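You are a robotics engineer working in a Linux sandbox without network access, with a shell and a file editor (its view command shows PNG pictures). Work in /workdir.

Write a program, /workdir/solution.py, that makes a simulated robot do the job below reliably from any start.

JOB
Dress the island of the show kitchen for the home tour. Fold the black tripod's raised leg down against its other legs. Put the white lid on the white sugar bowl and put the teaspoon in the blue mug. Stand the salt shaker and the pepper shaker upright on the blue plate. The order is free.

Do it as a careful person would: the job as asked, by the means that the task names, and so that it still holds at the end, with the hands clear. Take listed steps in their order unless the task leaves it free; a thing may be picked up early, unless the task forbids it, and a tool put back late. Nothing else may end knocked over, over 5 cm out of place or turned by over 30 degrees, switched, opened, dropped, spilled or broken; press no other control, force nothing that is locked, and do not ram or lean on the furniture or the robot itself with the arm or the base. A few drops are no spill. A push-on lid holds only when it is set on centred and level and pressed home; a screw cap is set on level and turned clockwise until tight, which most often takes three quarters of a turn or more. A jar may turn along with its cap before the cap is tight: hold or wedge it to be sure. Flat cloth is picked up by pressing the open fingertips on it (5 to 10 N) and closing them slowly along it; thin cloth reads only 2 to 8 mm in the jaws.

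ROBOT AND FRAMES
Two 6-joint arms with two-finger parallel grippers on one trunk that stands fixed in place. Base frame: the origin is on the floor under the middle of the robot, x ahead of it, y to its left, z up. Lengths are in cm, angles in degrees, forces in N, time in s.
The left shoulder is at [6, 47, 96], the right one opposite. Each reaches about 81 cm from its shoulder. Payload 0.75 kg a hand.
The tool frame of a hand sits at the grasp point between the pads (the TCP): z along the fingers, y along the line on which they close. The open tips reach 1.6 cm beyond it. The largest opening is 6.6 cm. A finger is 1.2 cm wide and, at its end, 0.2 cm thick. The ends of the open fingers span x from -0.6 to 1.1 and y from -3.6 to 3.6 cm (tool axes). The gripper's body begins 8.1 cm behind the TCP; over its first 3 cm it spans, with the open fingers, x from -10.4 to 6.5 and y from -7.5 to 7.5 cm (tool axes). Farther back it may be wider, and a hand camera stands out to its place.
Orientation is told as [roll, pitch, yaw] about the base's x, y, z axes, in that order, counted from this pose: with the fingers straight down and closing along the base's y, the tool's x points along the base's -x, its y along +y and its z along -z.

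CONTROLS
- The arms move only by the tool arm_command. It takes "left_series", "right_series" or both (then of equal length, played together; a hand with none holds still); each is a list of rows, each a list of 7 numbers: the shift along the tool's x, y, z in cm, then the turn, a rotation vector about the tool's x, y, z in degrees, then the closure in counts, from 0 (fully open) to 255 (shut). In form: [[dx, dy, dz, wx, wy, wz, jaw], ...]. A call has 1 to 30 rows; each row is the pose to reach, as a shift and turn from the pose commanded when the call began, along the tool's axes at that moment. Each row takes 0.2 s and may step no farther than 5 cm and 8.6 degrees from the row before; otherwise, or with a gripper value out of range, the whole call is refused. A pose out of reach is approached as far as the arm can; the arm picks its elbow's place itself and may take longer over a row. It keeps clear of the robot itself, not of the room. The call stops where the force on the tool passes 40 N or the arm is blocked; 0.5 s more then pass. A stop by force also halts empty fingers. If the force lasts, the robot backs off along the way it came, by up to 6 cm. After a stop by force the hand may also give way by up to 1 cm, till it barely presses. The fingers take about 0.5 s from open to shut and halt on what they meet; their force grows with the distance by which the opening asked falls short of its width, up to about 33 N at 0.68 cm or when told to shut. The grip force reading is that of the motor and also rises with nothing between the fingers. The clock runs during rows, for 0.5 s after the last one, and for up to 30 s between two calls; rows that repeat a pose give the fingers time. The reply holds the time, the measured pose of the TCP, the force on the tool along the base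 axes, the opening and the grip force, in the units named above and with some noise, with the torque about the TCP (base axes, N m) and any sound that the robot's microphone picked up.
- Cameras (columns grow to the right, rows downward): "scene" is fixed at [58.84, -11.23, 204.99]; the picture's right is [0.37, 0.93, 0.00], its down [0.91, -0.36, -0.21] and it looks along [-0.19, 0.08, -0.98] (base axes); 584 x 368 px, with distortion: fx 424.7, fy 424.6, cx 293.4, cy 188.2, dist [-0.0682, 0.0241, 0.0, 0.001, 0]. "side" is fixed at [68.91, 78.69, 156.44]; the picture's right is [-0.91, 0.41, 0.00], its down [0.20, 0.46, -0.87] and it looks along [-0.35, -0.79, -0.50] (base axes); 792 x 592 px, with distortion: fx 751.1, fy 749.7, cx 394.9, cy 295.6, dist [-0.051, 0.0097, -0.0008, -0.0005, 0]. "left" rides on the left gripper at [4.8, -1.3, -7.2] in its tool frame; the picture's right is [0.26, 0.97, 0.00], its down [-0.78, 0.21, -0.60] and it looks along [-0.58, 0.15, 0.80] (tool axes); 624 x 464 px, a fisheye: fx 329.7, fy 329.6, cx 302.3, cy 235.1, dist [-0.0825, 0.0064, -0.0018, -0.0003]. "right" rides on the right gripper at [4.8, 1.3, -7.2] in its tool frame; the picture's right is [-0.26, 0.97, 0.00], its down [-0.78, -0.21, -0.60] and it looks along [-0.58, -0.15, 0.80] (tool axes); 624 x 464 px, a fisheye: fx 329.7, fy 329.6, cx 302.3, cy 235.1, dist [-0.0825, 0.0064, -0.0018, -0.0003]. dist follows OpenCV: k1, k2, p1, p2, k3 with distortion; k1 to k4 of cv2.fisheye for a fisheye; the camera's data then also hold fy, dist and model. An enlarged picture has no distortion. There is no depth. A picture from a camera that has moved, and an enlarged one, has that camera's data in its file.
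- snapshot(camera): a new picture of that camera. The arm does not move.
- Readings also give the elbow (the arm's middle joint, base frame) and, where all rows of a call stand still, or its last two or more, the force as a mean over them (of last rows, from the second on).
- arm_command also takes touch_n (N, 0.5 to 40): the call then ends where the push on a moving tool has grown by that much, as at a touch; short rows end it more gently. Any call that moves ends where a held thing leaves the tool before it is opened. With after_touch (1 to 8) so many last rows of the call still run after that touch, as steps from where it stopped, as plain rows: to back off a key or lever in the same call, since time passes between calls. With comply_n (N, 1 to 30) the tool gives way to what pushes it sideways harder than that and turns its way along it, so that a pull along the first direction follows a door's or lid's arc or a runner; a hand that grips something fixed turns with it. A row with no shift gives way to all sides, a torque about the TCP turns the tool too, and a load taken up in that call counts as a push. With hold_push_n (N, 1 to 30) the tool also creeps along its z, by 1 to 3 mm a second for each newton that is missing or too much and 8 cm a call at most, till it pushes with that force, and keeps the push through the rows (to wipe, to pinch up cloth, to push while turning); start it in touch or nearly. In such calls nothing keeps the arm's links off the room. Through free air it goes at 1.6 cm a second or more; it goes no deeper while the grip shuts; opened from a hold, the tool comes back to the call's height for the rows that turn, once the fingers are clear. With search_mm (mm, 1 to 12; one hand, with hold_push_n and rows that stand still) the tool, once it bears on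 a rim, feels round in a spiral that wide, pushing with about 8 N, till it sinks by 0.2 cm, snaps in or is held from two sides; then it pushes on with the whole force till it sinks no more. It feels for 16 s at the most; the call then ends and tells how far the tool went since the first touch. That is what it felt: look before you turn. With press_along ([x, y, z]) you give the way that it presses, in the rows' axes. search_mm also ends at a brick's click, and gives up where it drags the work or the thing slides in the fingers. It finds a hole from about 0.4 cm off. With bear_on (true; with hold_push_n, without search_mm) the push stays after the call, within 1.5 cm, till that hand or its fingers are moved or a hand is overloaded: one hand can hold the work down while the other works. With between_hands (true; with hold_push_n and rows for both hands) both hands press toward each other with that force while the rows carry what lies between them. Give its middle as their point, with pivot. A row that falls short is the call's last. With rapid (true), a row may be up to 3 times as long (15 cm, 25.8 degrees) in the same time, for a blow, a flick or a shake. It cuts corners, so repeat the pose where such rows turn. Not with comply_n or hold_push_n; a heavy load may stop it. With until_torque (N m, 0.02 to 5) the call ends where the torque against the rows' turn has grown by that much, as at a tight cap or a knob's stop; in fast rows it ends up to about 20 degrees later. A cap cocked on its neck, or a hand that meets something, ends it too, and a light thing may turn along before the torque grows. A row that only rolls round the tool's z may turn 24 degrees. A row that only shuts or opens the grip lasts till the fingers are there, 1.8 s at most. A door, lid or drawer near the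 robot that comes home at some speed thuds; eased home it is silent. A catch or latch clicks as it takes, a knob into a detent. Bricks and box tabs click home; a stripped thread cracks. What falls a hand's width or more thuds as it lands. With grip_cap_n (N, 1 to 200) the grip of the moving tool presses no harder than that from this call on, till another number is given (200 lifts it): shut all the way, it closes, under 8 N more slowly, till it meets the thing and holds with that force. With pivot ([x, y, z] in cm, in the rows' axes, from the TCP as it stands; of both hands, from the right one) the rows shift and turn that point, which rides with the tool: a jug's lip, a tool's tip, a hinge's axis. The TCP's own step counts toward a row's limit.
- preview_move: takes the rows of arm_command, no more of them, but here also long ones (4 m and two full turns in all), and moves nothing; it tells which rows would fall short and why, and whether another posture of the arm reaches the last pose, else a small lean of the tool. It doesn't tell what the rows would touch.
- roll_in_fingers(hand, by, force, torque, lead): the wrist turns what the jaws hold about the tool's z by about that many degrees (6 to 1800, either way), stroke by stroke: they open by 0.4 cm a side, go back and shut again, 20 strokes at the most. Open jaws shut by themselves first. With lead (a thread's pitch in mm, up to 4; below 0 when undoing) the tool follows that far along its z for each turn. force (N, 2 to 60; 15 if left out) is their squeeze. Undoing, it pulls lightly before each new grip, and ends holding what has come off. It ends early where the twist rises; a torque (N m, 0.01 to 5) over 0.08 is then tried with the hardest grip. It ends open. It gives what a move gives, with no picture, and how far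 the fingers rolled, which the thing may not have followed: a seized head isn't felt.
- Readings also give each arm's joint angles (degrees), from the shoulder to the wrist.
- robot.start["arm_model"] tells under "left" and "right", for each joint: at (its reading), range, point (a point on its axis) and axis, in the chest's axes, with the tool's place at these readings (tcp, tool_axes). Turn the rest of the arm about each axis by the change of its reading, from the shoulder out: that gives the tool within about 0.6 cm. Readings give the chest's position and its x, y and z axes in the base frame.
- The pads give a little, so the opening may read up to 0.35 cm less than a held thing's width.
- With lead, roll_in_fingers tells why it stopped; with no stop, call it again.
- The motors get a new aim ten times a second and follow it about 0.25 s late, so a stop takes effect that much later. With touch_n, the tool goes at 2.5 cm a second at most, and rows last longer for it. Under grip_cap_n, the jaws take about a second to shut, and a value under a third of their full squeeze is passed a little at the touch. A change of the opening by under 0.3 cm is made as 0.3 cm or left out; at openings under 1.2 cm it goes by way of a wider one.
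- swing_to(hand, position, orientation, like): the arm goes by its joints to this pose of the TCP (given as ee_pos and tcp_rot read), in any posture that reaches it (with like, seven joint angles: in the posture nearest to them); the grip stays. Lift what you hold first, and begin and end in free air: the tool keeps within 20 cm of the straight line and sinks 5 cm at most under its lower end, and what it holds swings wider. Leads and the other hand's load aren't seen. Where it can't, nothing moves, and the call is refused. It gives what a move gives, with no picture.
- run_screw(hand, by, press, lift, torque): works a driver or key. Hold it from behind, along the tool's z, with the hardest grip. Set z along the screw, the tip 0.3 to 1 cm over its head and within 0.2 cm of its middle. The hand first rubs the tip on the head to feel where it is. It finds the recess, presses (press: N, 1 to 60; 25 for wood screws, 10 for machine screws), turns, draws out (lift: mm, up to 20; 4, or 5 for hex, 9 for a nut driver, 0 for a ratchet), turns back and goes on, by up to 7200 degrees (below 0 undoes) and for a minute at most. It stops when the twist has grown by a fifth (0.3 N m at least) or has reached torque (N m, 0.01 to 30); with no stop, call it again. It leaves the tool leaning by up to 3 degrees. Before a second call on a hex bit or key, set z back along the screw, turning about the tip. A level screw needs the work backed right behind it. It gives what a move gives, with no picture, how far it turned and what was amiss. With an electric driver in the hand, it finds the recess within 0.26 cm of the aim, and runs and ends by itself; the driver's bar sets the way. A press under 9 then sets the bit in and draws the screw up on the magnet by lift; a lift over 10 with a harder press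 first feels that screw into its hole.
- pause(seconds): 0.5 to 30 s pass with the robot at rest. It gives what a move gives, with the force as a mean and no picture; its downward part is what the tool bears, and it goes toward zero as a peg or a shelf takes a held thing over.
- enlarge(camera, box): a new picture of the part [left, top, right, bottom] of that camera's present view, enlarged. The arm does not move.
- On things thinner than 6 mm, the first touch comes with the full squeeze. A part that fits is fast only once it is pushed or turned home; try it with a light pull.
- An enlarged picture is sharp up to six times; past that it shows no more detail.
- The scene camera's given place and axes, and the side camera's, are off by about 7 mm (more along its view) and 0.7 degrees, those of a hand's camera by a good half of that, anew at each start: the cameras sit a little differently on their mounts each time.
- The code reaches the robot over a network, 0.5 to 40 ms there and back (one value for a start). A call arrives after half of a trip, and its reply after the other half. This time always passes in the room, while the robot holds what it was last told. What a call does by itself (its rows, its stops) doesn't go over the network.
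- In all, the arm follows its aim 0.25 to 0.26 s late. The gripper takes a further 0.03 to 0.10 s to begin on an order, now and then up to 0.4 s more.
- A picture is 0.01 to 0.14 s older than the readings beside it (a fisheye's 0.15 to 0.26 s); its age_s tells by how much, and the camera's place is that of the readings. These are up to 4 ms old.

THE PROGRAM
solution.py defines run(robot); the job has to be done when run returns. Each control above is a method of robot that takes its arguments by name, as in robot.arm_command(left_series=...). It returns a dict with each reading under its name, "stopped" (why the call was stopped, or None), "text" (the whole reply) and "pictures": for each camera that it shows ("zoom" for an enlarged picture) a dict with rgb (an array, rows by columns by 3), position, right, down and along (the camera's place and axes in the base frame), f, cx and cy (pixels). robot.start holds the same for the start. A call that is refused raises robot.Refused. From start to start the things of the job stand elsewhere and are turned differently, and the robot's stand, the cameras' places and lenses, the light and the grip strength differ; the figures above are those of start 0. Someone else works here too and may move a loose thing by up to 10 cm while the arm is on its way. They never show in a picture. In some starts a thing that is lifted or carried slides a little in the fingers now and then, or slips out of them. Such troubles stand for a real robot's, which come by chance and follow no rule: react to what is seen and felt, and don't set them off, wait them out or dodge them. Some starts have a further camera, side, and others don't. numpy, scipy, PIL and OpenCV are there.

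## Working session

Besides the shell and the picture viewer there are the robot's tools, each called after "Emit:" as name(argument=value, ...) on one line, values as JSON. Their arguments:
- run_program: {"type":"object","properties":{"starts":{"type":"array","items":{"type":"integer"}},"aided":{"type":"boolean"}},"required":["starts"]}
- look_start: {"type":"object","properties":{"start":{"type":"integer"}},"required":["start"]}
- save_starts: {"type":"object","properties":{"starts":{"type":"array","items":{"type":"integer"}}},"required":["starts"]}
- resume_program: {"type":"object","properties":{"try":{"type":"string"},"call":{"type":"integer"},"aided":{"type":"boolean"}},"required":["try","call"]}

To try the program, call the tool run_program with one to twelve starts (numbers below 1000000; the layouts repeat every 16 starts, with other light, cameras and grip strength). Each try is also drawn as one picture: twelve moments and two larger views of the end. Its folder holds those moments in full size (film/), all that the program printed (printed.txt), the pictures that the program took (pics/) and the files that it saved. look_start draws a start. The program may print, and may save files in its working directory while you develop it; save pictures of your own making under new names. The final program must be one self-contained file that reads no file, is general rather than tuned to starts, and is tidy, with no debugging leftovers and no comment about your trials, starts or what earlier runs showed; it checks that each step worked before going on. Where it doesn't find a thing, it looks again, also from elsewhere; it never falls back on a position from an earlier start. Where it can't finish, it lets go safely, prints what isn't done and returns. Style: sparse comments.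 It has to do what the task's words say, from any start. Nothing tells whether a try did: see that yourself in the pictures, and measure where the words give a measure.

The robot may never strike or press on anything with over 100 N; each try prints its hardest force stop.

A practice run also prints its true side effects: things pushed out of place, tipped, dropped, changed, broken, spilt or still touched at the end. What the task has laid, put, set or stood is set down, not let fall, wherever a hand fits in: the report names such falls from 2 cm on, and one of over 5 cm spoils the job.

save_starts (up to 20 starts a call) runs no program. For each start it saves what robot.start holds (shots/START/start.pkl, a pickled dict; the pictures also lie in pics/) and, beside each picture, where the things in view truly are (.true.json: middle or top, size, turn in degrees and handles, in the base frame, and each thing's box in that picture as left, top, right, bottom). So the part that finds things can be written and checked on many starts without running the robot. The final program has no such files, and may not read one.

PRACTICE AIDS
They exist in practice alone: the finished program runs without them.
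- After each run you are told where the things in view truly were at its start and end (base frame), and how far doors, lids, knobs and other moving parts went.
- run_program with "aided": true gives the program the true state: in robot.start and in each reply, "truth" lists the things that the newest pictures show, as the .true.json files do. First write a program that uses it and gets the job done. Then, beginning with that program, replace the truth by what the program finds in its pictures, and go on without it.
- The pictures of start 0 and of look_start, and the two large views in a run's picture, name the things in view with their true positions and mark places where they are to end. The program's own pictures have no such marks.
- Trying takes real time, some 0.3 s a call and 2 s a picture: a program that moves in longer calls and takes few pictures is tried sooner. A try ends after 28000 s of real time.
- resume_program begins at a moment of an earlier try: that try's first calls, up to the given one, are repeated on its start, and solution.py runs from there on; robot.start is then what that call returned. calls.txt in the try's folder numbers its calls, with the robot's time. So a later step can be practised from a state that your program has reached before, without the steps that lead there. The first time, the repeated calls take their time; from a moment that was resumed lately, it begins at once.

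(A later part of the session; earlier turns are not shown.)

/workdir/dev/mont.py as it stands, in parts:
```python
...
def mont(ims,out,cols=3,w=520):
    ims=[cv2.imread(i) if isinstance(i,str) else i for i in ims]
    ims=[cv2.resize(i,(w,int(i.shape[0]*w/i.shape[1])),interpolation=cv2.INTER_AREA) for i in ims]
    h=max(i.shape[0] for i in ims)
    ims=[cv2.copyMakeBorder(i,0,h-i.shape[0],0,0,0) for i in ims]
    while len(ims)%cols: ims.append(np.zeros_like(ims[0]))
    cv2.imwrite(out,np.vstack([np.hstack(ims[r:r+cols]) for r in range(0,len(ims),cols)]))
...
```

Emit:
run_program(starts=[90,91,92,93,94,95,96,97,98,99,100,101])

```text
start 90: the program ran to its end; ended at 774 s after 369 calls; force stops 0; side effects: none; picture: runs/026_start90/film.png
truly, at the start (base frame, cm): third tripod leg middle [38.1, -7.3, 102.1], turned to 45.0 degrees (shut 0.0, open 52.0); sugar bowl lid middle [57.1, -16.1, 93.3], turned 13.0 degrees; sugar bowl middle [69.0, -19.6, 94.7], turned 167.0 degrees; teaspoon middle [41.9, -29.9, 92.2], turned 125.0 degrees; pepper shaker middle [43.6, 12.1, 95.9], turned -8.0 degrees; side plate top [62.3, 28.8, 92.1], turned 161.0 degrees; salt shaker middle [41.6, 21.2, 95.9], turned 165.0 degrees; second tripod leg middle [35.8, -7.8, 92.8], turned to 2.2 degrees (shut 0.0, open 52.0); first tripod leg middle [35.4, -3.5, 93.0], turned to 7.7 degrees (shut 0.0, open 52.0); phone tripod middle [54.1, -4.0, 94.8], turned 97.0 degrees; mug middle [53.0, -32.8, 96.2], turned -90.0 degrees; tripod extension middle [59.0, -3.5, 95.1], slid to 0.0 (shut 0.0, open 15.0)
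truly, at the end (base frame, cm): third tripod leg middle [35.5, -6.5, 95.3], turned to -0.0 degrees (shut 0.0, open 52.0); sugar bowl lid middle [69.1, -19.7, 99.1], turned 29.0 degrees; sugar bowl middle [69.0, -19.7, 94.7], turned 166.0 degrees; teaspoon middle [51.2, -29.2, 98.7], turned -49.0 degrees; mug blue top [53.0, -31.0, 92.2], turned -90.0 degrees; pepper shaker middle [59.8, 27.5, 96.5], turned 7.0 degrees; side plate top [62.3, 28.8, 92.1], turned 161.0 degrees; salt shaker middle [63.8, 31.2, 96.5], turned -150.0 degrees
truly, parts that move: third tripod leg turns from 0 (shut) to 52 (open) degrees: 45 at the start, -0 to 45 on the way, -0 at the end; second tripod leg turns from 0 (shut) to 52 (open) degrees: 2.2 at the start, 1.3 to 2.2 on the way, 1.3 at the end; first tripod leg turns from 0 (shut) to 52 (open) degrees: 7.7 at the start, 7.4 to 7.7 on the way, 7.4 at the end; tripod extension slides from 0 (shut) to 150 (open) mm: 0 at the start, 0 to 0.1 on the way, 0 at the end; tripod thumb screw turns from 0 (shut) to 120 (open) degrees: 0 at the start, 0 to 0 on the way, 0 at the end; phone clamp jaw slides from 0 (shut) to 28 (open) mm: -0 at the start, -0 to -0 on the way, -0 at the end; tripod head turns from 0 (shut) to 85 (open) degrees: 85 at the start, 85 to 85 on the way, 85 at the end; dial turns from 0 (shut) to 355 (open) degrees: 0 at the start, 0 to 0 on the way, 0 at the end
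The island is dressed.

start 91: the program ran to its end; ended at 749 s after 368 calls; force stops 0; side effects: none; picture: runs/026_start91/film.png
truly, at the start (base frame, cm): third tripod leg middle [38.1, 2.7, 102.1], turned to 45.0 degrees (shut 0.0, open 52.0); sugar bowl lid middle [37.3, -7.4, 93.3], turned 18.0 degrees; sugar bowl middle [63.1, -11.1, 94.7], turned -91.0 degrees; teaspoon middle [44.1, -15.4, 92.2], turned -2.0 degrees; mug blue top [51.7, -29.0, 92.2], turned -97.0 degrees; pepper shaker middle [40.5, 28.1, 95.9], turned 58.0 degrees; side plate top [60.4, 20.9, 92.1], turned 178.0 degrees; salt shaker middle [40.4, 36.7, 95.9], turned -152.0 degrees; first tripod leg middle [35.4, 6.5, 93.0], turned to 7.7 degrees (shut 0.0, open 52.0); second tripod leg middle [35.8, 2.2, 92.8], turned to 2.2 degrees (shut 0.0, open 52.0); mug middle [51.5, -30.8, 96.2], turned -97.0 degrees; dial middle [62.5, -45.0, 96.3], turned to 0.0 degrees (shut 0.0, open 355.0); phone tripod middle [54.1, 6.0, 94.8], turned 97.0 degrees; kitchen timer middle [62.5, -45.0, 93.2], turned -90.0 degrees; price card middle [62.5, -61.0, 96.2], turned -93.0 degrees; tripod extension middle [59.0, 6.5, 95.1], slid to 0.0 (shut 0.0, open 15.0)
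truly, at the end (base frame, cm): third tripod leg middle [35.5, 3.4, 95.2], turned to -0.0 degrees (shut 0.0, open 52.0); sugar bowl lid middle [63.1, -11.0, 99.1], turned 18.0 degrees; sugar bowl middle [63.1, -11.1, 94.7], turned -91.0 degrees; teaspoon middle [53.4, -27.3, 98.7], turned -128.0 degrees; mug blue top [51.7, -29.0, 92.2], turned -97.0 degrees; pepper shaker middle [57.9, 19.5, 96.5], turned 28.0 degrees; side plate top [60.4, 20.9, 92.1], turned 178.0 degrees; salt shaker middle [61.7, 23.3, 96.5], turned -137.0 degrees
truly, parts that move: third tripod leg turns from 0 (shut) to 52 (open) degrees: 45 at the start, -0 to 45 on the way, -0 at the end; first tripod leg turns from 0 (shut) to 52 (open) degrees: 7.7 at the start, 7.6 to 8 on the way, 7.7 at the end; second tripod leg turns from 0 (shut) to 52 (open) degrees: 2.2 at the start, 0.8 to 2.2 on the way, 0.8 at the end; dial turns from 0 (shut) to 355 (open) degrees: 0 at the start, 0 to 0 on the way, 0 at the end; tripod extension slides from 0 (shut) to 150 (open) mm: 0 at the start, 0 to 0.1 on the way, 0.1 at the end; tripod thumb screw turns from 0 (shut) to 120 (open) degrees: 0 at the start, 0 to 0 on the way, 0 at the end; phone clamp jaw slides from 0 (shut) to 28 (open) mm: -0 at the start, -0 to -0 on the way, -0 at the end; tripod head turns from 0 (shut) to 85 (open) degrees: 85 at the start, 85 to 85 on the way, 85 at the end
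Trying to put the teaspoon in the mug: the teaspoon is not where it was
The island is dressed.

start 92: the program ran to its end; ended at 811 s after 360 calls; force stops 0; side effects: none; picture: runs/026_start92/film.png
truly, at the start (base frame, cm): third tripod leg middle [33.1, 17.7, 102.1], turned to 45.0 degrees (shut 0.0, open 52.0); sugar bowl lid middle [36.4, 8.8, 93.3], turned -47.0 degrees; sugar bowl middle [66.3, 8.1, 94.7], turned -58.0 degrees; teaspoon middle [32.8, -12.3, 92.2], turned 69.0 degrees; mug blue top [45.0, -8.7, 92.2], turned -102.0 degrees; pepper shaker middle [31.1, 35.1, 95.9], turned 104.0 degrees; side plate top [53.6, 49.5, 92.1], turned -48.0 degrees; salt shaker middle [34.3, 46.4, 95.9], turned -102.0 degrees; first tripod leg middle [30.4, 21.5, 93.0], turned to 7.7 degrees (shut 0.0, open 52.0); price card middle [57.5, -46.0, 96.2], turned -93.0 degrees; second tripod leg middle [30.8, 17.2, 92.8], turned to 2.2 degrees (shut 0.0, open 52.0); phone tripod middle [49.1, 21.0, 94.8], turned 97.0 degrees; dial middle [57.5, -30.0, 96.3], turned to 0.0 degrees (shut 0.0, open 355.0); side plate middle [53.6, 49.5, 92.5], turned -48.0 degrees; kitchen timer middle [57.5, -30.0, 93.2], turned -90.0 degrees; tripod extension middle [54.0, 21.5, 95.1], slid to 0.0 (shut 0.0, open 15.0)
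truly, at the end (base frame, cm): third tripod leg middle [30.5, 18.3, 95.2], turned to -0.0 degrees (shut 0.0, open 52.0); sugar bowl lid middle [66.3, 8.2, 99.1], turned -92.0 degrees; sugar bowl middle [66.3, 8.1, 94.7], turned -58.0 degrees; teaspoon middle [42.4, -8.5, 98.8], turned -16.0 degrees; mug blue top [45.0, -8.7, 92.2], turned -102.0 degrees; pepper shaker middle [52.3, 52.2, 96.5], turned 134.0 degrees; side plate top [53.6, 49.5, 92.1], turned -48.0 degrees; salt shaker middle [53.7, 46.8, 96.5], turned -103.0 degrees; mobile phone middle [38.0, -88.0, 91.9], turned -90.0 degrees; side plate middle [53.6, 49.5, 92.5], turned -48.0 degrees; price card middle [57.5, -46.0, 96.2], turned -93.0 degrees
truly, parts that move: third tripod leg turns from 0 (shut) to 52 (open) degrees: 45 at the start, -0 to 45 on the way, -0 at the end; first tripod leg turns from 0 (shut) to 52 (open) degrees: 7.7 at the start, 7.5 to 7.9 on the way, 7.8 at the end; second tripod leg turns from 0 (shut) to 52 (open) degrees: 2.2 at the start, 0.6 to 2.2 on the way, 0.6 at the end; dial turns from 0 (shut) to 355 (open) degrees: 0 at the start, 0 to 0 on the way, 0 at the end; tripod extension slides from 0 (shut) to 150 (open) mm: 0 at the start, 0 to 0.1 on the way, 0.1 at the end; toaster browning dial turns from 0 (shut) to 250 (open) degrees: 100 at the start, 100 to 100 on the way, 100 at the end; tripod thumb screw turns from 0 (shut) to 120 (open) degrees: 0 at the start, 0 to 0 on the way, 0 at the end; phone clamp jaw slides from 0 (shut) to 28 (open) mm: -0 at the start, -0 to -0 on the way, -0 at the end
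The island is dressed.

start 93: the program ran to its end; ended at 686 s after 310 calls; force stops 0; side effects: none; picture: runs/026_start93/film.png
truly, at the start (base frame, cm): third tripod leg middle [33.1, -12.3, 102.1], turned to 45.0 degrees (shut 0.0, open 52.0); sugar bowl lid middle [41.5, -20.6, 93.3], turned -116.0 degrees; sugar bowl middle [54.2, -22.0, 94.7], turned -162.0 degrees; teaspoon middle [34.2, -33.1, 92.2], turned 27.0 degrees; mug blue top [44.9, -47.1, 92.2], turned -62.0 degrees; pepper shaker middle [34.8, 4.8, 95.9], turned 39.0 degrees; side plate top [57.0, 6.9, 92.1], turned -11.0 degrees; salt shaker middle [51.3, 24.4, 95.9], turned 122.0 degrees; second tripod leg middle [30.8, -12.8, 92.8], turned to 2.2 degrees (shut 0.0, open 52.0); first tripod leg middle [30.4, -8.5, 93.0], turned to 7.7 degrees (shut 0.0, open 52.0); mug middle [45.7, -48.7, 96.2], turned -62.0 degrees; phone tripod middle [49.1, -9.0, 94.8], turned 97.0 degrees; tripod extension middle [54.0, -8.5, 95.1], slid to 0.0 (shut 0.0, open 15.0)
truly, at the end (base frame, cm): third tripod leg middle [30.5, -11.5, 95.3], turned to -0.0 degrees (shut 0.0, open 52.0); sugar bowl lid middle [54.2, -21.9, 99.1], turned -132.0 degrees; sugar bowl middle [54.2, -22.0, 94.7], turned -162.0 degrees; teaspoon middle [44.2, -49.6, 98.8], turned 76.0 degrees; mug blue top [44.9, -47.1, 92.2], turned -62.0 degrees; pepper shaker middle [57.1, 3.8, 96.5], turned 39.0 degrees; side plate top [57.0, 6.9, 92.1], turned -11.0 degrees; salt shaker middle [57.0, 9.7, 96.5], turned 152.0 degrees; mug middle [45.7, -48.7, 96.2], turned -62.0 degrees; dial middle [57.5, -60.0, 96.3], turned to 0.0 degrees (shut 0.0, open 355.0); price card middle [57.5, -76.0, 96.2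], turned -93.0 degrees; kitchen timer middle [57.5, -60.0, 93.2], turned -90.0 degrees
truly, parts that move: third tripod leg turns from 0 (shut) to 52 (open) degrees: 45 at the start, -0 to 45 on the way, -0 at the end; second tripod leg turns from 0 (shut) to 52 (open) degrees: 2.2 at the start, 1.2 to 2.2 on the way, 1.2 at the end; first tripod leg turns from 0 (shut) to 52 (open) degrees: 7.7 at the start, 7.4 to 7.7 on the way, 7.4 at the end; tripod extension slides from 0 (shut) to 150 (open) mm: 0 at the start, 0 to 0 on the way, 0 at the end; dial turns from 0 (shut) to 355 (open) degrees: 0 at the start, 0 to 0 on the way, 0 at the end; tripod thumb screw turns from 0 (shut) to 120 (open) degrees: 0 at the start, 0 to 0 on the way, 0 at the end; phone clamp jaw slides from 0 (shut) to 28 (open) mm: -0 at the start, -0 to -0 on the way, -0 at the end; tripod head turns from 0 (shut) to 85 (open) degrees: 85 at the start, 85 to 85 on the way, 85 at the end
The island is dressed.

start 94: the program ran to its end; ended at 702 s after 303 calls; force stops 0; side effects: none; picture: runs/026_start94/film.png
truly, at the start (base frame, cm): third tripod leg middle [33.1, -2.3, 102.1], turned to 45.0 degrees (shut 0.0, open 52.0); sugar bowl lid middle [42.8, -11.6, 93.3], turned 46.0 degrees; sugar bowl middle [57.5, -13.0, 94.7], turned -68.0 degrees; teaspoon middle [31.7, -34.7, 92.2], turned 112.0 degrees; mug blue top [45.4, -27.7, 92.2], turned -74.0 degrees; pepper shaker middle [32.4, 19.6, 95.9], turned -154.0 degrees; side plate top [56.3, 29.7, 92.1], turned -15.0 degrees; salt shaker middle [33.5, 40.6, 95.9], turned -51.0 degrees; mug middle [45.9, -29.4, 96.2], turned -74.0 degrees; dial middle [57.5, -50.0, 96.3], turned to 0.0 degrees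 (shut 0.0, open 355.0); kitchen timer middle [57.5, -50.0, 93.2], turned -90.0 degrees; price card middle [57.5, -66.0, 96.2], turned -93.0 degrees; side plate middle [56.3, 29.7, 92.5], turned -15.0 degrees; slice of bread middle [63.3, -33.5, 92.8]; toaster cancel button middle [67.5, -50.0, 95.3], slid to -0.0 (shut 0.0, open 0.2); side plate middle [63.4, -33.5, 92.5], turned -90.0 degrees
truly, at the end (base frame, cm): third tripod leg middle [30.5, -1.4, 95.2], turned to -0.0 degrees (shut 0.0, open 52.0); sugar bowl lid middle [57.6, -13.0, 99.1], turned 31.0 degrees; sugar bowl middle [57.5, -13.0, 94.7], turned -68.0 degrees; teaspoon middle [47.9, -27.2, 98.8], turned -166.0 degrees; mug blue top [45.4, -27.7, 92.2], turned -74.0 degrees; pepper shaker middle [54.8, 27.1, 96.5], turned -107.0 degrees; side plate top [56.3, 29.7, 92.1], turned -15.0 degrees; salt shaker middle [54.8, 32.2, 96.5], turned -36.0 degrees; price card middle [57.5, -66.0, 96.2], turned -93.0 degrees; dial middle [57.5, -50.0, 96.3], turned to 0.0 degrees (shut 0.0, open 355.0)
truly, parts that move: third tripod leg turns from 0 (shut) to 52 (open) degrees: 45 at the start, -0 to 45 on the way, -0 at the end; dial turns from 0 (shut) to 355 (open) degrees: 0 at the start, 0 to 0 on the way, 0 at the end; toaster cancel button slides from 0 (shut) to 2 (open) mm: -0 at the start, -0 to -0 on the way, -0 at the end; toaster browning dial turns from 0 (shut) to 250 (open) degrees: 100 at the start, 100 to 100 on the way, 100 at the end; tripod extension slides from 0 (shut) to 150 (open) mm: 0 at the start, 0 to 0 on the way, 0 at the end; tripod thumb screw turns from 0 (shut) to 120 (open) degrees: 0 at the start, 0 to 0 on the way, 0 at the end; first tripod leg turns from 0 (shut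) to 52 (open) degrees: 7.7 at the start, 6.8 to 7.7 on the way, 6.8 at the end; phone clamp jaw slides from 0 (shut) to 28 (open) mm: -0 at the start, -0 to -0 on the way, -0 at the end
Trying to put the lid on the bowl: the right arm stopped: stopped in row 5 (right hand): the held thing left the tool; the commanded pose is now the measured one
The island is dressed.

start 95: the program ran to its end; ended at 674 s after 307 calls; force stops 0; side effects: none; picture: runs/026_start95/film.png
truly, at the start (base frame, cm): third tripod leg middle [33.1, -2.3, 102.1], turned to 45.0 degrees (shut 0.0, open 52.0); sugar bowl lid middle [43.5, -11.2, 93.3], turned -44.0 degrees; sugar bowl middle [61.5, -12.2, 94.7], turned -109.0 degrees; teaspoon middle [42.2, -21.3, 92.2], turned 8.0 degrees; mug blue top [43.2, -34.8, 92.2], turned 88.0 degrees; pepper shaker middle [36.8, 23.2, 95.9], turned -55.0 degrees; side plate top [55.0, 29.7, 92.1], turned -25.0 degrees; salt shaker middle [32.1, 30.7, 95.9], turned -41.0 degrees; mug middle [43.2, -33.0, 96.2], turned 88.0 degrees; first tripod leg middle [30.4, 1.5, 93.0], turned to 7.7 degrees (shut 0.0, open 52.0); second tripod leg middle [30.8, -2.8, 92.8], turned to 2.2 degrees (shut 0.0, open 52.0); dial middle [57.5, -50.0, 96.3], turned to 0.0 degrees (shut 0.0, open 355.0); phone tripod middle [49.1, 1.0, 94.8], turned 97.0 degrees; kitchen timer middle [57.5, -50.0, 93.2], turned -90.0 degrees; price card middle [57.5, -66.0, 96.2], turned -93.0 degrees; tripod extension middle [54.0, 1.5, 95.1], slid to 0.0 (shut 0.0, open 15.0)
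truly, at the end (base frame, cm): third tripod leg middle [30.5, -1.6, 95.2], turned to -0.0 degrees (shut 0.0, open 52.0); sugar bowl lid middle [61.4, -12.2, 99.1], turned -43.0 degrees; sugar bowl middle [61.5, -12.2, 94.7], turned -109.0 degrees; teaspoon middle [43.3, -37.4, 98.8], turned 92.0 degrees; mug blue top [43.2, -34.8, 92.2], turned 89.0 degrees; pepper shaker middle [56.6, 32.2, 96.5], turned -55.0 degrees; side plate top [55.0, 29.7, 92.1], turned -25.0 degrees; salt shaker middle [52.5, 28.2, 96.5], turned -41.0 degrees; price card middle [57.5, -66.0, 96.2], turned -93.0 degrees; mug middle [43.2, -33.0, 96.2], turned 89.0 degrees; dial middle [57.5, -50.0, 96.3], turned to 0.0 degrees (shut 0.0, open 355.0)
truly, parts that move: third tripod leg turns from 0 (shut) to 52 (open) degrees: 45 at the start, -0 to 45 on the way, -0 at the end; first tripod leg turns from 0 (shut) to 52 (open) degrees: 7.7 at the start, 7.3 to 7.7 on the way, 7.5 at the end; second tripod leg turns from 0 (shut) to 52 (open) degrees: 2.2 at the start, 0.8 to 2.2 on the way, 0.8 at the end; dial turns from 0 (shut) to 355 (open) degrees: 0 at the start, 0 to 0 on the way, 0 at the end; tripod extension slides from 0 (shut) to 150 (open) mm: 0 at the start, 0 to 0.1 on the way, 0 at the end; toaster cancel button slides from 0 (shut) to 2 (open) mm: -0 at the start, -0 to -0 on the way, -0 at the end; toaster browning dial turns from 0 (shut) to 250 (open) degrees: 100 at the start, 100 to 100 on the way, 100 at the end; tripod thumb screw turns from 0 (shut) to 120 (open) degrees: 0 at the start, 0 to 0 on the way, 0 at the end
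The island is dressed.

start 96: the program ran to its end; ended at 932 s after 399 calls; force stops 0; side effects: none; picture: runs/026_start96/film.png
truly, at the start (base frame, cm): third tripod leg middle [38.1, -17.3, 102.1], turned to 45.0 degrees (shut 0.0, open 52.0); sugar bowl lid middle [36.6, -29.8, 93.3], turned 167.0 degrees; sugar bowl middle [54.8, -27.6, 94.7], turned 173.0 degrees; teaspoon middle [42.0, -42.8, 92.2], turned -65.0 degrees; pepper shaker middle [38.8, 6.7, 95.9], turned -53.0 degrees; side plate top [65.4, 3.2, 92.1], turned 18.0 degrees; salt shaker middle [47.6, 23.3, 95.9], turned -103.0 degrees; second tripod leg middle [35.8, -17.8, 92.8], turned to 2.2 degrees (shut 0.0, open 52.0); first tripod leg middle [35.4, -13.5, 93.0], turned to 7.7 degrees (shut 0.0, open 52.0); phone tripod middle [54.1, -14.0, 94.8], turned 97.0 degrees; tripod extension middle [59.0, -13.5, 95.1], slid to 0.0 (shut 0.0, open 15.0); mug middle [53.0, -46.8, 96.2], turned -94.0 degrees
truly, at the end (base frame, cm): third tripod leg middle [35.5, -16.5, 95.3], turned to -0.0 degrees (shut 0.0, open 52.0); sugar bowl lid middle [54.9, -27.6, 99.1], turned 164.0 degrees; sugar bowl middle [54.8, -27.6, 94.7], turned 173.0 degrees; teaspoon middle [55.2, -43.9, 98.7], turned -141.0 degrees; mug blue top [53.1, -45.0, 92.2], turned -94.0 degrees; pepper shaker middle [66.8, 5.7, 96.5], turned 37.0 degrees; side plate top [65.4, 3.2, 92.1], turned 18.0 degrees; salt shaker middle [63.9, 0.7, 96.5], turned -178.0 degrees; mug middle [53.0, -46.8, 96.2], turned -94.0 degrees
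truly, parts that move: third tripod leg turns from 0 (shut) to 52 (open) degrees: 45 at the start, -0 to 45 on the way, -0 at the end; second tripod leg turns from 0 (shut) to 52 (open) degrees: 2.2 at the start, 1.2 to 2.2 on the way, 1.2 at the end; first tripod leg turns from 0 (shut) to 52 (open) degrees: 7.7 at the start, 7.4 to 7.7 on the way, 7.4 at the end; tripod extension slides from 0 (shut) to 150 (open) mm: 0 at the start, 0 to 0 on the way, 0 at the end; dial turns from 0 (shut) to 355 (open) degrees: 0 at the start, 0 to 0 on the way, 0 at the end; tripod thumb screw turns from 0 (shut) to 120 (open) degrees: 0 at the start, 0 to 0 on the way, 0 at the end; phone clamp jaw slides from 0 (shut) to 28 (open) mm: -0 at the start, -0 to -0 on the way, -0 at the end; tripod head turns from 0 (shut) to 85 (open) degrees: 85 at the start, 85 to 85 on the way, 85 at the end
Trying to put the lid on the bowl: the lid is not where it was
Trying to put the teaspoon in the mug: the right arm stopped: stopped in row 5 (right hand): the held thing left the tool; the commanded pose is now the measured one
The island is dressed.

start 97: the program ran to its end; ended at 718 s after 326 calls; force stops 0; side effects: none; picture: runs/026_start97/film.png
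truly, at the start (base frame, cm): third tripod leg middle [33.1, -2.3, 102.1], turned to 45.0 degrees (shut 0.0, open 52.0); sugar bowl lid middle [35.0, -10.2, 93.3], turned -102.0 degrees; sugar bowl middle [65.8, -13.4, 94.7], turned -162.0 degrees; teaspoon middle [38.6, -25.4, 92.2], turned -60.0 degrees; mug blue top [42.0, -38.4, 92.2], turned -92.0 degrees; pepper shaker middle [31.2, 17.7, 95.9], turned 135.0 degrees; side plate top [62.7, 28.7, 92.1], turned 133.0 degrees; salt shaker middle [42.2, 34.9, 95.9], turned 15.0 degrees; mug middle [42.0, -40.2, 96.2], turned -92.0 degrees; dial middle [57.5, -50.0, 96.3], turned to 0.0 degrees (shut 0.0, open 355.0); kitchen timer middle [57.5, -50.0, 93.2], turned -90.0 degrees; price card middle [57.5, -66.0, 96.2], turned -93.0 degrees; slice of bread middle [63.3, -33.5, 92.8]; toaster cancel button middle [67.5, -50.0, 95.3], slid to -0.0 (shut 0.0, open 0.2); side plate middle [63.4, -33.5, 92.5], turned -90.0 degrees; toaster browning dial middle [67.2, -56.0, 95.3], turned to 100.0 degrees (shut 0.0, open 250.0)
truly, at the end (base frame, cm): third tripod leg middle [30.5, -1.6, 95.3], turned to -0.0 degrees (shut 0.0, open 52.0); sugar bowl lid middle [65.7, -13.4, 99.1], turned -163.0 degrees; sugar bowl middle [65.8, -13.4, 94.7], turned -162.0 degrees; teaspoon middle [41.9, -41.0, 98.8], turned 91.0 degrees; mug blue top [42.0, -38.4, 92.2], turned -92.0 degrees; pepper shaker middle [62.8, 26.0, 96.5], turned -165.0 degrees; side plate top [62.7, 28.7, 92.1], turned 133.0 degrees; salt shaker middle [61.4, 31.3, 96.5], turned 45.0 degrees; mug middle [42.0, -40.2, 96.2], turned -92.0 degrees; price card middle [57.5, -66.0, 96.2], turned -93.0 degrees; dial middle [57.5, -50.0, 96.3], turned to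 0.0 degrees (shut 0.0, open 355.0)
truly, parts that move: third tripod leg turns from 0 (shut) to 52 (open) degrees: 45 at the start, -0 to 45 on the way, -0 at the end; dial turns from 0 (shut) to 355 (open) degrees: 0 at the start, 0 to 0 on the way, 0 at the end; toaster cancel button slides from 0 (shut) to 2 (open) mm: -0 at the start, -0 to -0 on the way, -0 at the end; toaster browning dial turns from 0 (shut) to 250 (open) degrees: 100 at the start, 100 to 100 on the way, 100 at the end; tripod extension slides from 0 (shut) to 150 (open) mm: 0 at the start, 0 to 0.1 on the way, 0.1 at the end; tripod thumb screw turns from 0 (shut) to 120 (open) degrees: 0 at the start, 0 to 0 on the way, 0 at the end; first tripod leg turns from 0 (shut) to 52 (open) degrees: 7.7 at the start, 7.7 to 7.7 on the way, 7.7 at the end; phone clamp jaw slides from 0 (shut) to 28 (open) mm: -0 at the start, -0 to -0 on the way, -0 at the end
The island is dressed.

start 98: the program ran to its end; ended at 712 s after 323 calls; force stops 0; side effects: none; picture: runs/026_start98/film.png
truly, at the start (base frame, cm): third tripod leg middle [43.1, -2.3, 102.1], turned to 45.0 degrees (shut 0.0, open 52.0); sugar bowl lid middle [56.6, -13.0, 93.3], turned -152.0 degrees; sugar bowl middle [71.5, -12.8, 94.7], turned -53.0 degrees; teaspoon middle [42.9, -12.2, 92.2], turned 44.0 degrees; mug blue top [50.5, -35.7, 92.2], turned 149.0 degrees; pepper shaker middle [48.7, 17.5, 95.9], turned 35.0 degrees; side plate top [66.2, 27.5, 92.1], turned -161.0 degrees; salt shaker middle [48.2, 27.2, 95.9], turned 127.0 degrees; second tripod leg middle [40.8, -2.8, 92.8], turned to 2.2 degrees (shut 0.0, open 52.0); first tripod leg middle [40.4, 1.5, 93.0], turned to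 7.7 degrees (shut 0.0, open 52.0); mug middle [49.0, -34.8, 96.2], turned 149.0 degrees; phone tripod middle [59.1, 1.0, 94.8], turned 97.0 degrees
truly, at the end (base frame, cm): third tripod leg middle [40.5, -1.6, 95.3], turned to -0.0 degrees (shut 0.0, open 52.0); sugar bowl lid middle [71.4, -12.8, 99.1], turned -136.0 degrees; sugar bowl middle [71.5, -12.8, 94.7], turned -52.0 degrees; teaspoon middle [49.1, -33.5, 98.8], turned -61.0 degrees; mug blue top [50.5, -35.7, 92.2], turned 149.0 degrees; pepper shaker middle [67.9, 30.0, 96.5], turned 13.0 degrees; side plate top [66.2, 27.5, 92.1], turned -161.0 degrees; salt shaker middle [63.3, 27.6, 96.5], turned 97.0 degrees
truly, parts that move: third tripod leg turns from 0 (shut) to 52 (open) degrees: 45 at the start, -0 to 45 on the way, -0 at the end; second tripod leg turns from 0 (shut) to 52 (open) degrees: 2.2 at the start, 1.4 to 2.2 on the way, 1.4 at the end; first tripod leg turns from 0 (shut) to 52 (open) degrees: 7.7 at the start, 7.7 to 7.8 on the way, 7.8 at the end; tripod extension slides from 0 (shut) to 150 (open) mm: 0 at the start, 0 to 0.1 on the way, 0.1 at the end; tripod thumb screw turns from 0 (shut) to 120 (open) degrees: 0 at the start, 0 to 0 on the way, 0 at the end; phone clamp jaw slides from 0 (shut) to 28 (open) mm: -0 at the start, -0 to -0 on the way, -0 at the end; tripod head turns from 0 (shut) to 85 (open) degrees: 85 at the start, 85 to 85 on the way, 85 at the end; dial turns from 0 (shut) to 355 (open) degrees: 0 at the start, 0 to 0 on the way, 0 at the end
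The island is dressed.

start 99: the program ran to its end; ended at 681 s after 306 calls; force stops 0; side effects: none; picture: runs/026_start99/film.png
truly, at the start (base frame, cm): third tripod leg middle [33.1, 7.7, 102.1], turned to 45.0 degrees (shut 0.0, open 52.0); sugar bowl lid middle [44.3, -8.6, 93.3], turned 86.0 degrees; sugar bowl middle [58.4, -4.4, 94.7], turned 122.0 degrees; teaspoon middle [31.9, -11.2, 92.2], turned -89.0 degrees; mug blue top [45.8, -27.3, 92.2], turned 145.0 degrees; pepper shaker middle [45.7, 36.5, 95.9], turned 72.0 degrees; side plate top [63.0, 28.4, 92.1], turned -89.0 degrees; salt shaker middle [44.9, 45.6, 95.9], turned 50.0 degrees; first tripod leg middle [30.4, 11.5, 93.0], turned to 7.7 degrees (shut 0.0, open 52.0); second tripod leg middle [30.8, 7.2, 92.8], turned to 2.2 degrees (shut 0.0, open 52.0); mug middle [44.3, -26.3, 96.2], turned 145.0 degrees; phone tripod middle [49.1, 11.0, 94.8], turned 97.0 degrees; dial middle [57.5, -40.0, 96.3], turned to 0.0 degrees (shut 0.0, open 355.0); price card middle [57.5, -56.0, 96.2], turned -93.0 degrees; tripod extension middle [54.0, 11.5, 95.1], slid to 0.0 (shut 0.0, open 15.0); kitchen timer middle [57.5, -40.0, 93.2], turned -90.0 degrees
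truly, at the end (base frame, cm): third tripod leg middle [30.5, 8.3, 95.2], turned to -0.0 degrees (shut 0.0, open 52.0); sugar bowl lid middle [58.4, -4.3, 99.1], turned 86.0 degrees; sugar bowl middle [58.4, -4.4, 94.7], turned 122.0 degrees; teaspoon middle [45.1, -24.7, 98.9], turned -77.0 degrees; mug blue top [45.8, -27.3, 92.2], turned 145.0 degrees; pepper shaker middle [65.5, 29.7, 96.5], turned 43.0 degrees; side plate top [63.0, 28.4, 92.1], turned -89.0 degrees; salt shaker middle [60.2, 28.4, 96.5], turned 5.0 degrees; price card middle [57.5, -56.0, 96.2], turned -93.0 degrees
truly, parts that move: third tripod leg turns from 0 (shut) to 52 (open) degrees: 45 at the start, -0 to 45 on the way, -0 at the end; first tripod leg turns from 0 (shut) to 52 (open) degrees: 7.7 at the start, 7.7 to 8.2 on the way, 7.8 at the end; second tripod leg turns from 0 (shut) to 52 (open) degrees: 2.2 at the start, 0.4 to 2.2 on the way, 0.4 at the end; dial turns from 0 (shut) to 355 (open) degrees: 0 at the start, 0 to 0 on the way, 0 at the end; tripod extension slides from 0 (shut) to 150 (open) mm: 0 at the start, 0 to 0.1 on the way, 0.1 at the end; toaster browning dial turns from 0 (shut) to 250 (open) degrees: 100 at the start, 100 to 100 on the way, 100 at the end; toaster cancel button slides from 0 (shut) to 2 (open) mm: -0 at the start, -0 to -0 on the way, -0 at the end; tripod thumb screw turns from 0 (shut) to 120 (open) degrees: 0 at the start, 0 to 0 on the way, 0 at the end
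The island is dressed.

start 100: the program ran to its end; ended at 711 s after 340 calls; force stops 0; side effects: none; picture: runs/026_start100/film.png
truly, at the start (base frame, cm): third tripod leg middle [43.1, -12.3, 102.1], turned to 45.0 degrees (shut 0.0, open 52.0); sugar bowl lid middle [54.9, -22.1, 93.3], turned 86.0 degrees; sugar bowl middle [71.6, -26.6, 94.7], turned 10.0 degrees; teaspoon middle [42.6, -32.7, 92.2], turned -79.0 degrees; mug blue top [54.7, -38.7, 92.2], turned -60.0 degrees; pepper shaker middle [46.7, 6.7, 95.9], turned 39.0 degrees; side plate top [66.1, 11.4, 92.1], turned -111.0 degrees; salt shaker middle [47.8, 26.2, 95.9], turned -112.0 degrees; second tripod leg middle [40.8, -12.8, 92.8], turned to 2.2 degrees (shut 0.0, open 52.0); first tripod leg middle [40.4, -8.5, 93.0], turned to 7.7 degrees (shut 0.0, open 52.0); phone tripod middle [59.1, -9.0, 94.8], turned 97.0 degrees
truly, at the end (base frame, cm): third tripod leg middle [40.5, -11.5, 95.2], turned to -0.0 degrees (shut 0.0, open 52.0); sugar bowl lid middle [71.6, -26.5, 99.1], turned 100.0 degrees; sugar bowl middle [71.6, -26.7, 94.7], turned 11.0 degrees; teaspoon middle [56.4, -37.1, 98.7], turned -134.0 degrees; mug blue top [54.7, -38.7, 92.2], turned -60.0 degrees; pepper shaker middle [66.0, 8.6, 96.5], turned 24.0 degrees; side plate top [66.1, 11.4, 92.1], turned -111.0 degrees; salt shaker middle [64.6, 13.9, 96.5], turned -67.0 degrees
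truly, parts that move: third tripod leg turns from 0 (shut) to 52 (open) degrees: 45 at the start, -0 to 45 on the way, -0 at the end; second tripod leg turns from 0 (shut) to 52 (open) degrees: 2.2 at the start, 1.1 to 2.2 on the way, 1.1 at the end; first tripod leg turns from 0 (shut) to 52 (open) degrees: 7.7 at the start, 7.2 to 7.7 on the way, 7.2 at the end; tripod extension slides from 0 (shut) to 150 (open) mm: 0 at the start, 0 to 0 on the way, 0 at the end; tripod thumb screw turns from 0 (shut) to 120 (open) degrees: 0 at the start, 0 to 0 on the way, 0 at the end; phone clamp jaw slides from 0 (shut) to 28 (open) mm: -0 at the start, -0 to -0 on the way, -0 at the end; tripod head turns from 0 (shut) to 85 (open) degrees: 85 at the start, 85 to 85 on the way, 85 at the end; dial turns from 0 (shut) to 355 (open) degrees: 0 at the start, 0 to 0 on the way, 0 at the end
The island is dressed.

start 101: the program ran to its end; ended at 781 s after 380 calls; force stops 0; side effects: none; picture: runs/026_start101/film.png
truly, at the start (base frame, cm): third tripod leg middle [33.1, -12.3, 102.1], turned to 45.0 degrees (shut 0.0, open 52.0); sugar bowl lid middle [40.0, -25.0, 93.3], turned -48.0 degrees; sugar bowl middle [64.6, -24.6, 94.7], turned 42.0 degrees; teaspoon middle [33.2, -43.2, 92.2], turned -97.0 degrees; mug blue top [44.2, -45.1, 92.2], turned -109.0 degrees; pepper shaker middle [36.0, 4.7, 95.9], turned -12.0 degrees; side plate top [62.2, 18.5, 92.1], turned 176.0 degrees; salt shaker middle [42.2, 33.5, 95.9], turned -130.0 degrees; second tripod leg middle [30.8, -12.8, 92.8], turned to 2.2 degrees (shut 0.0, open 52.0); first tripod leg middle [30.4, -8.5, 93.0], turned to 7.7 degrees (shut 0.0, open 52.0); phone tripod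 middle [49.1, -9.0, 94.8], turned 97.0 degrees; mug middle [43.6, -46.8, 96.2], turned -109.0 degrees; tripod extension middle [54.0, -8.5, 95.1], slid to 0.0 (shut 0.0, open 15.0)
truly, at the end (base frame, cm): third tripod leg middle [30.5, -11.6, 95.3], turned to -0.0 degrees (shut 0.0, open 52.0); sugar bowl lid middle [64.7, -24.7, 99.1], turned -32.0 degrees; sugar bowl middle [64.6, -24.6, 94.7], turned 42.0 degrees; teaspoon middle [46.6, -45.1, 98.7], turned 176.0 degrees; mug blue top [44.2, -45.1, 92.2], turned -109.0 degrees; pepper shaker middle [65.1, 18.4, 96.5], turned 64.0 degrees; side plate top [62.2, 18.5, 92.1], turned 176.0 degrees; salt shaker middle [59.4, 18.3, 96.5], turned -176.0 degrees; mug middle [43.6, -46.8, 96.2], turned -109.0 degrees; dial middle [57.5, -60.0, 96.3], turned to 0.0 degrees (shut 0.0, open 355.0); kitchen timer middle [57.5, -60.0, 93.2], turned -90.0 degrees; price card middle [57.5, -76.0, 96.2], turned -93.0 degrees
truly, parts that move: third tripod leg turns from 0 (shut) to 52 (open) degrees: 45 at the start, -0 to 45 on the way, -0 at the end; second tripod leg turns from 0 (shut) to 52 (open) degrees: 2.2 at the start, 1.2 to 2.2 on the way, 1.2 at the end; first tripod leg turns from 0 (shut) to 52 (open) degrees: 7.7 at the start, 7.7 to 7.7 on the way, 7.7 at the end; tripod extension slides from 0 (shut) to 150 (open) mm: 0 at the start, 0 to 0 on the way, 0 at the end; dial turns from 0 (shut) to 355 (open) degrees: 0 at the start, 0 to 0 on the way, 0 at the end; tripod thumb screw turns from 0 (shut) to 120 (open) degrees: 0 at the start, 0 to 0 on the way, 0 at the end; phone clamp jaw slides from 0 (shut) to 28 (open) mm: -0 at the start, -0 to -0 on the way, -0 at the end; tripod head turns from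 0 (shut) to 85 (open) degrees: 85 at the start, 85 to 85 on the way, 85 at the end
Trying to put the teaspoon in the mug: the right arm stopped: stopped in row 5 (right hand): the held thing left the tool; the commanded pose is now the measured one
The island is dressed.
```

```bash
cd /workdir; md5sum solution.py; wc -l solution.py; ls runs | tail -14; ls runs/026_start90 runs/026_start90/film; cat dev/mont.py
```

```text
a9409ae909d93a0e67b232a26122a47a  solution.py
1977 solution.py
025_start88
025_start89
026_start100
026_start101
026_start90
026_start91
026_start92
026_start93
026_start94
026_start95
026_start96
026_start97
026_start98
026_start99
runs/026_start90:
calls.txt
film
film.png
pics
printed.txt
solution.py

runs/026_start90/film:
00_0s.png
01_28s.png
02_54s.png
03_95s.png
04_130s.png
05_218s.png
06_277s.png
07_347s.png
08_430s.png
09_557s.png
10_670s.png
11_774s.png
import sys,cv2,numpy as np
def mont(ims,out,cols=3,w=520):
    ims=[cv2.imread(i) if isinstance(i,str) else i for i in ims]
    ims=[cv2.resize(i,(w,int(i.shape[0]*w/i.shape[1])),interpolation=cv2.INTER_AREA) for i in ims]
    h=max(i.shape[0] for i in ims)
    ims=[cv2.copyMakeBorder(i,0,h-i.shape[0],0,0,0) for i in ims]
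    while len(ims)%cols: ims.append(np.zeros_like(ims[0]))
    cv2.imwrite(out,np.vstack([np.hstack(ims[r:r+cols]) for r in range(0,len(ims),cols)]))
if __name__=='__main__':
    mont(sys.argv[4:],sys.argv[1],int(sys.argv[2]),int(sys.argv[3]))
```

View /workdir/runs/026_start96/film.png

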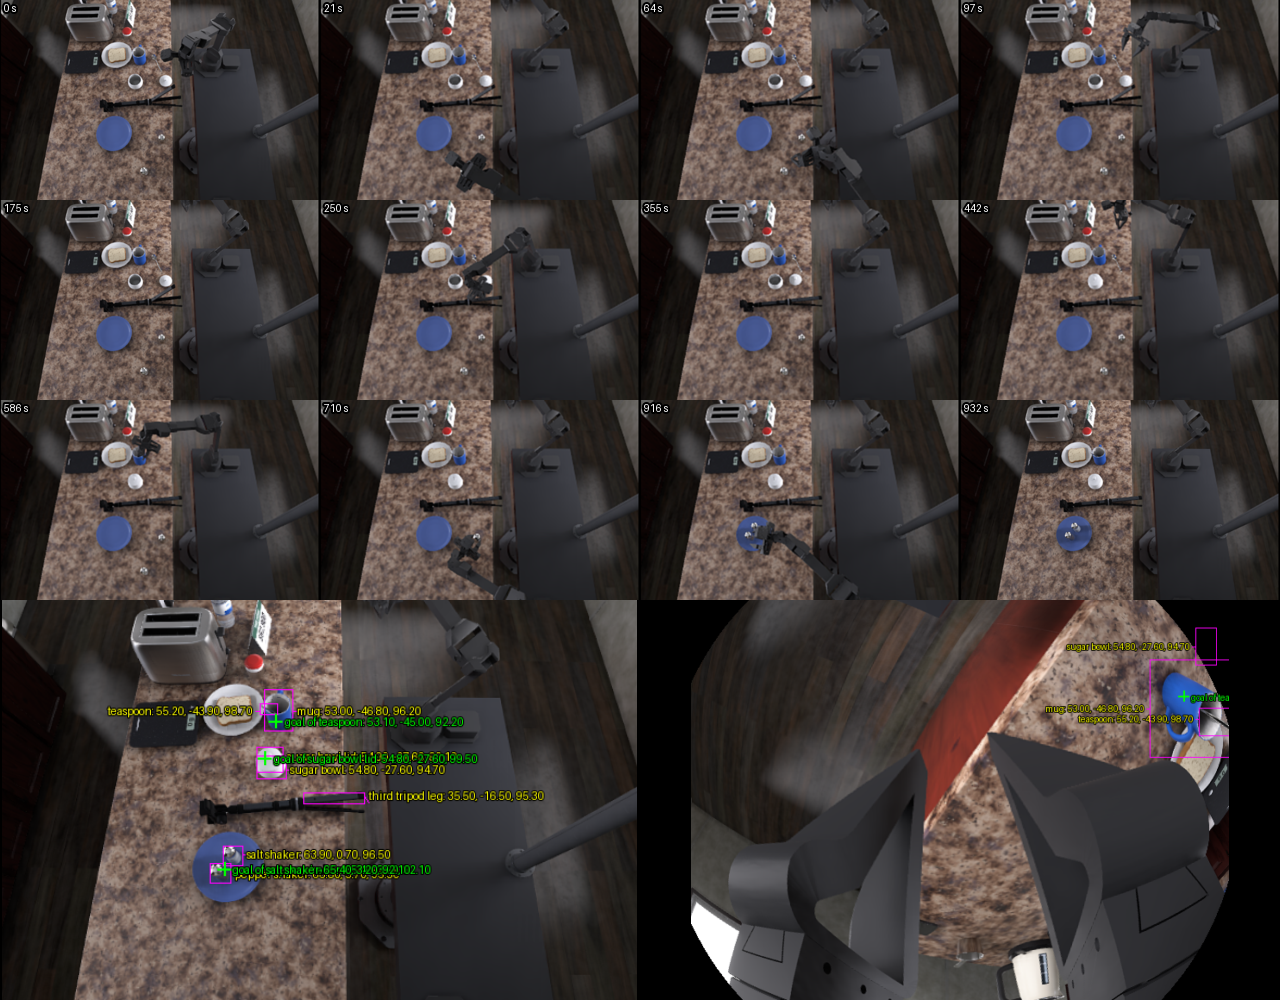

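```bash
cd /workdir; cmp solution.py runs/026_start90/solution.py && echo same; ls runs/026_start90/pics | tail -30 | tr '\n' ' '; python - <<'E'
import glob,cv2,sys
sys.path.insert(0,'dev')
from mont import mont
ims=[]
for s in range(90,102):
    f=sorted(glob.glob(f'runs/026_start{s}/film/11_*.png'))[0]
    im=cv2.imread(f); print(s,im.shape,end='; ')
    cv2.putText(im,str(s),(8,30),0,1,(0,255,255),2); ims.append(im)
mont(ims,'dev/end026.png',3,600)
E
```

```text
same
386_left.json 386_left.png 387_zoom.json 387_zoom.png 394_scene.json 394_scene.png 395_zoom.json 395_zoom.png 396_zoom.json 396_zoom.png 397_zoom.json 397_zoom.png 398_zoom.json 398_zoom.png 399_zoom.json 399_zoom.png 400_zoom.json 400_zoom.png 401_zoom.json 401_zoom.png 402_zoom.json 402_zoom.png 403_zoom.json 403_zoom.png 404_zoom.json 404_zoom.png 405_zoom.json 405_zoom.png 406_zoom.json 406_zoom.png 90 (400, 640, 3); 91 (400, 640, 3); 92 (400, 640, 3); 93 (400, 640, 3); 94 (400, 640, 3); 95 (400, 640, 3); 96 (400, 640, 3); 97 (400, 640, 3); 98 (400, 640, 3); 99 (400, 640, 3); 100 (400, 640, 3); 101 (400, 640, 3); 
```

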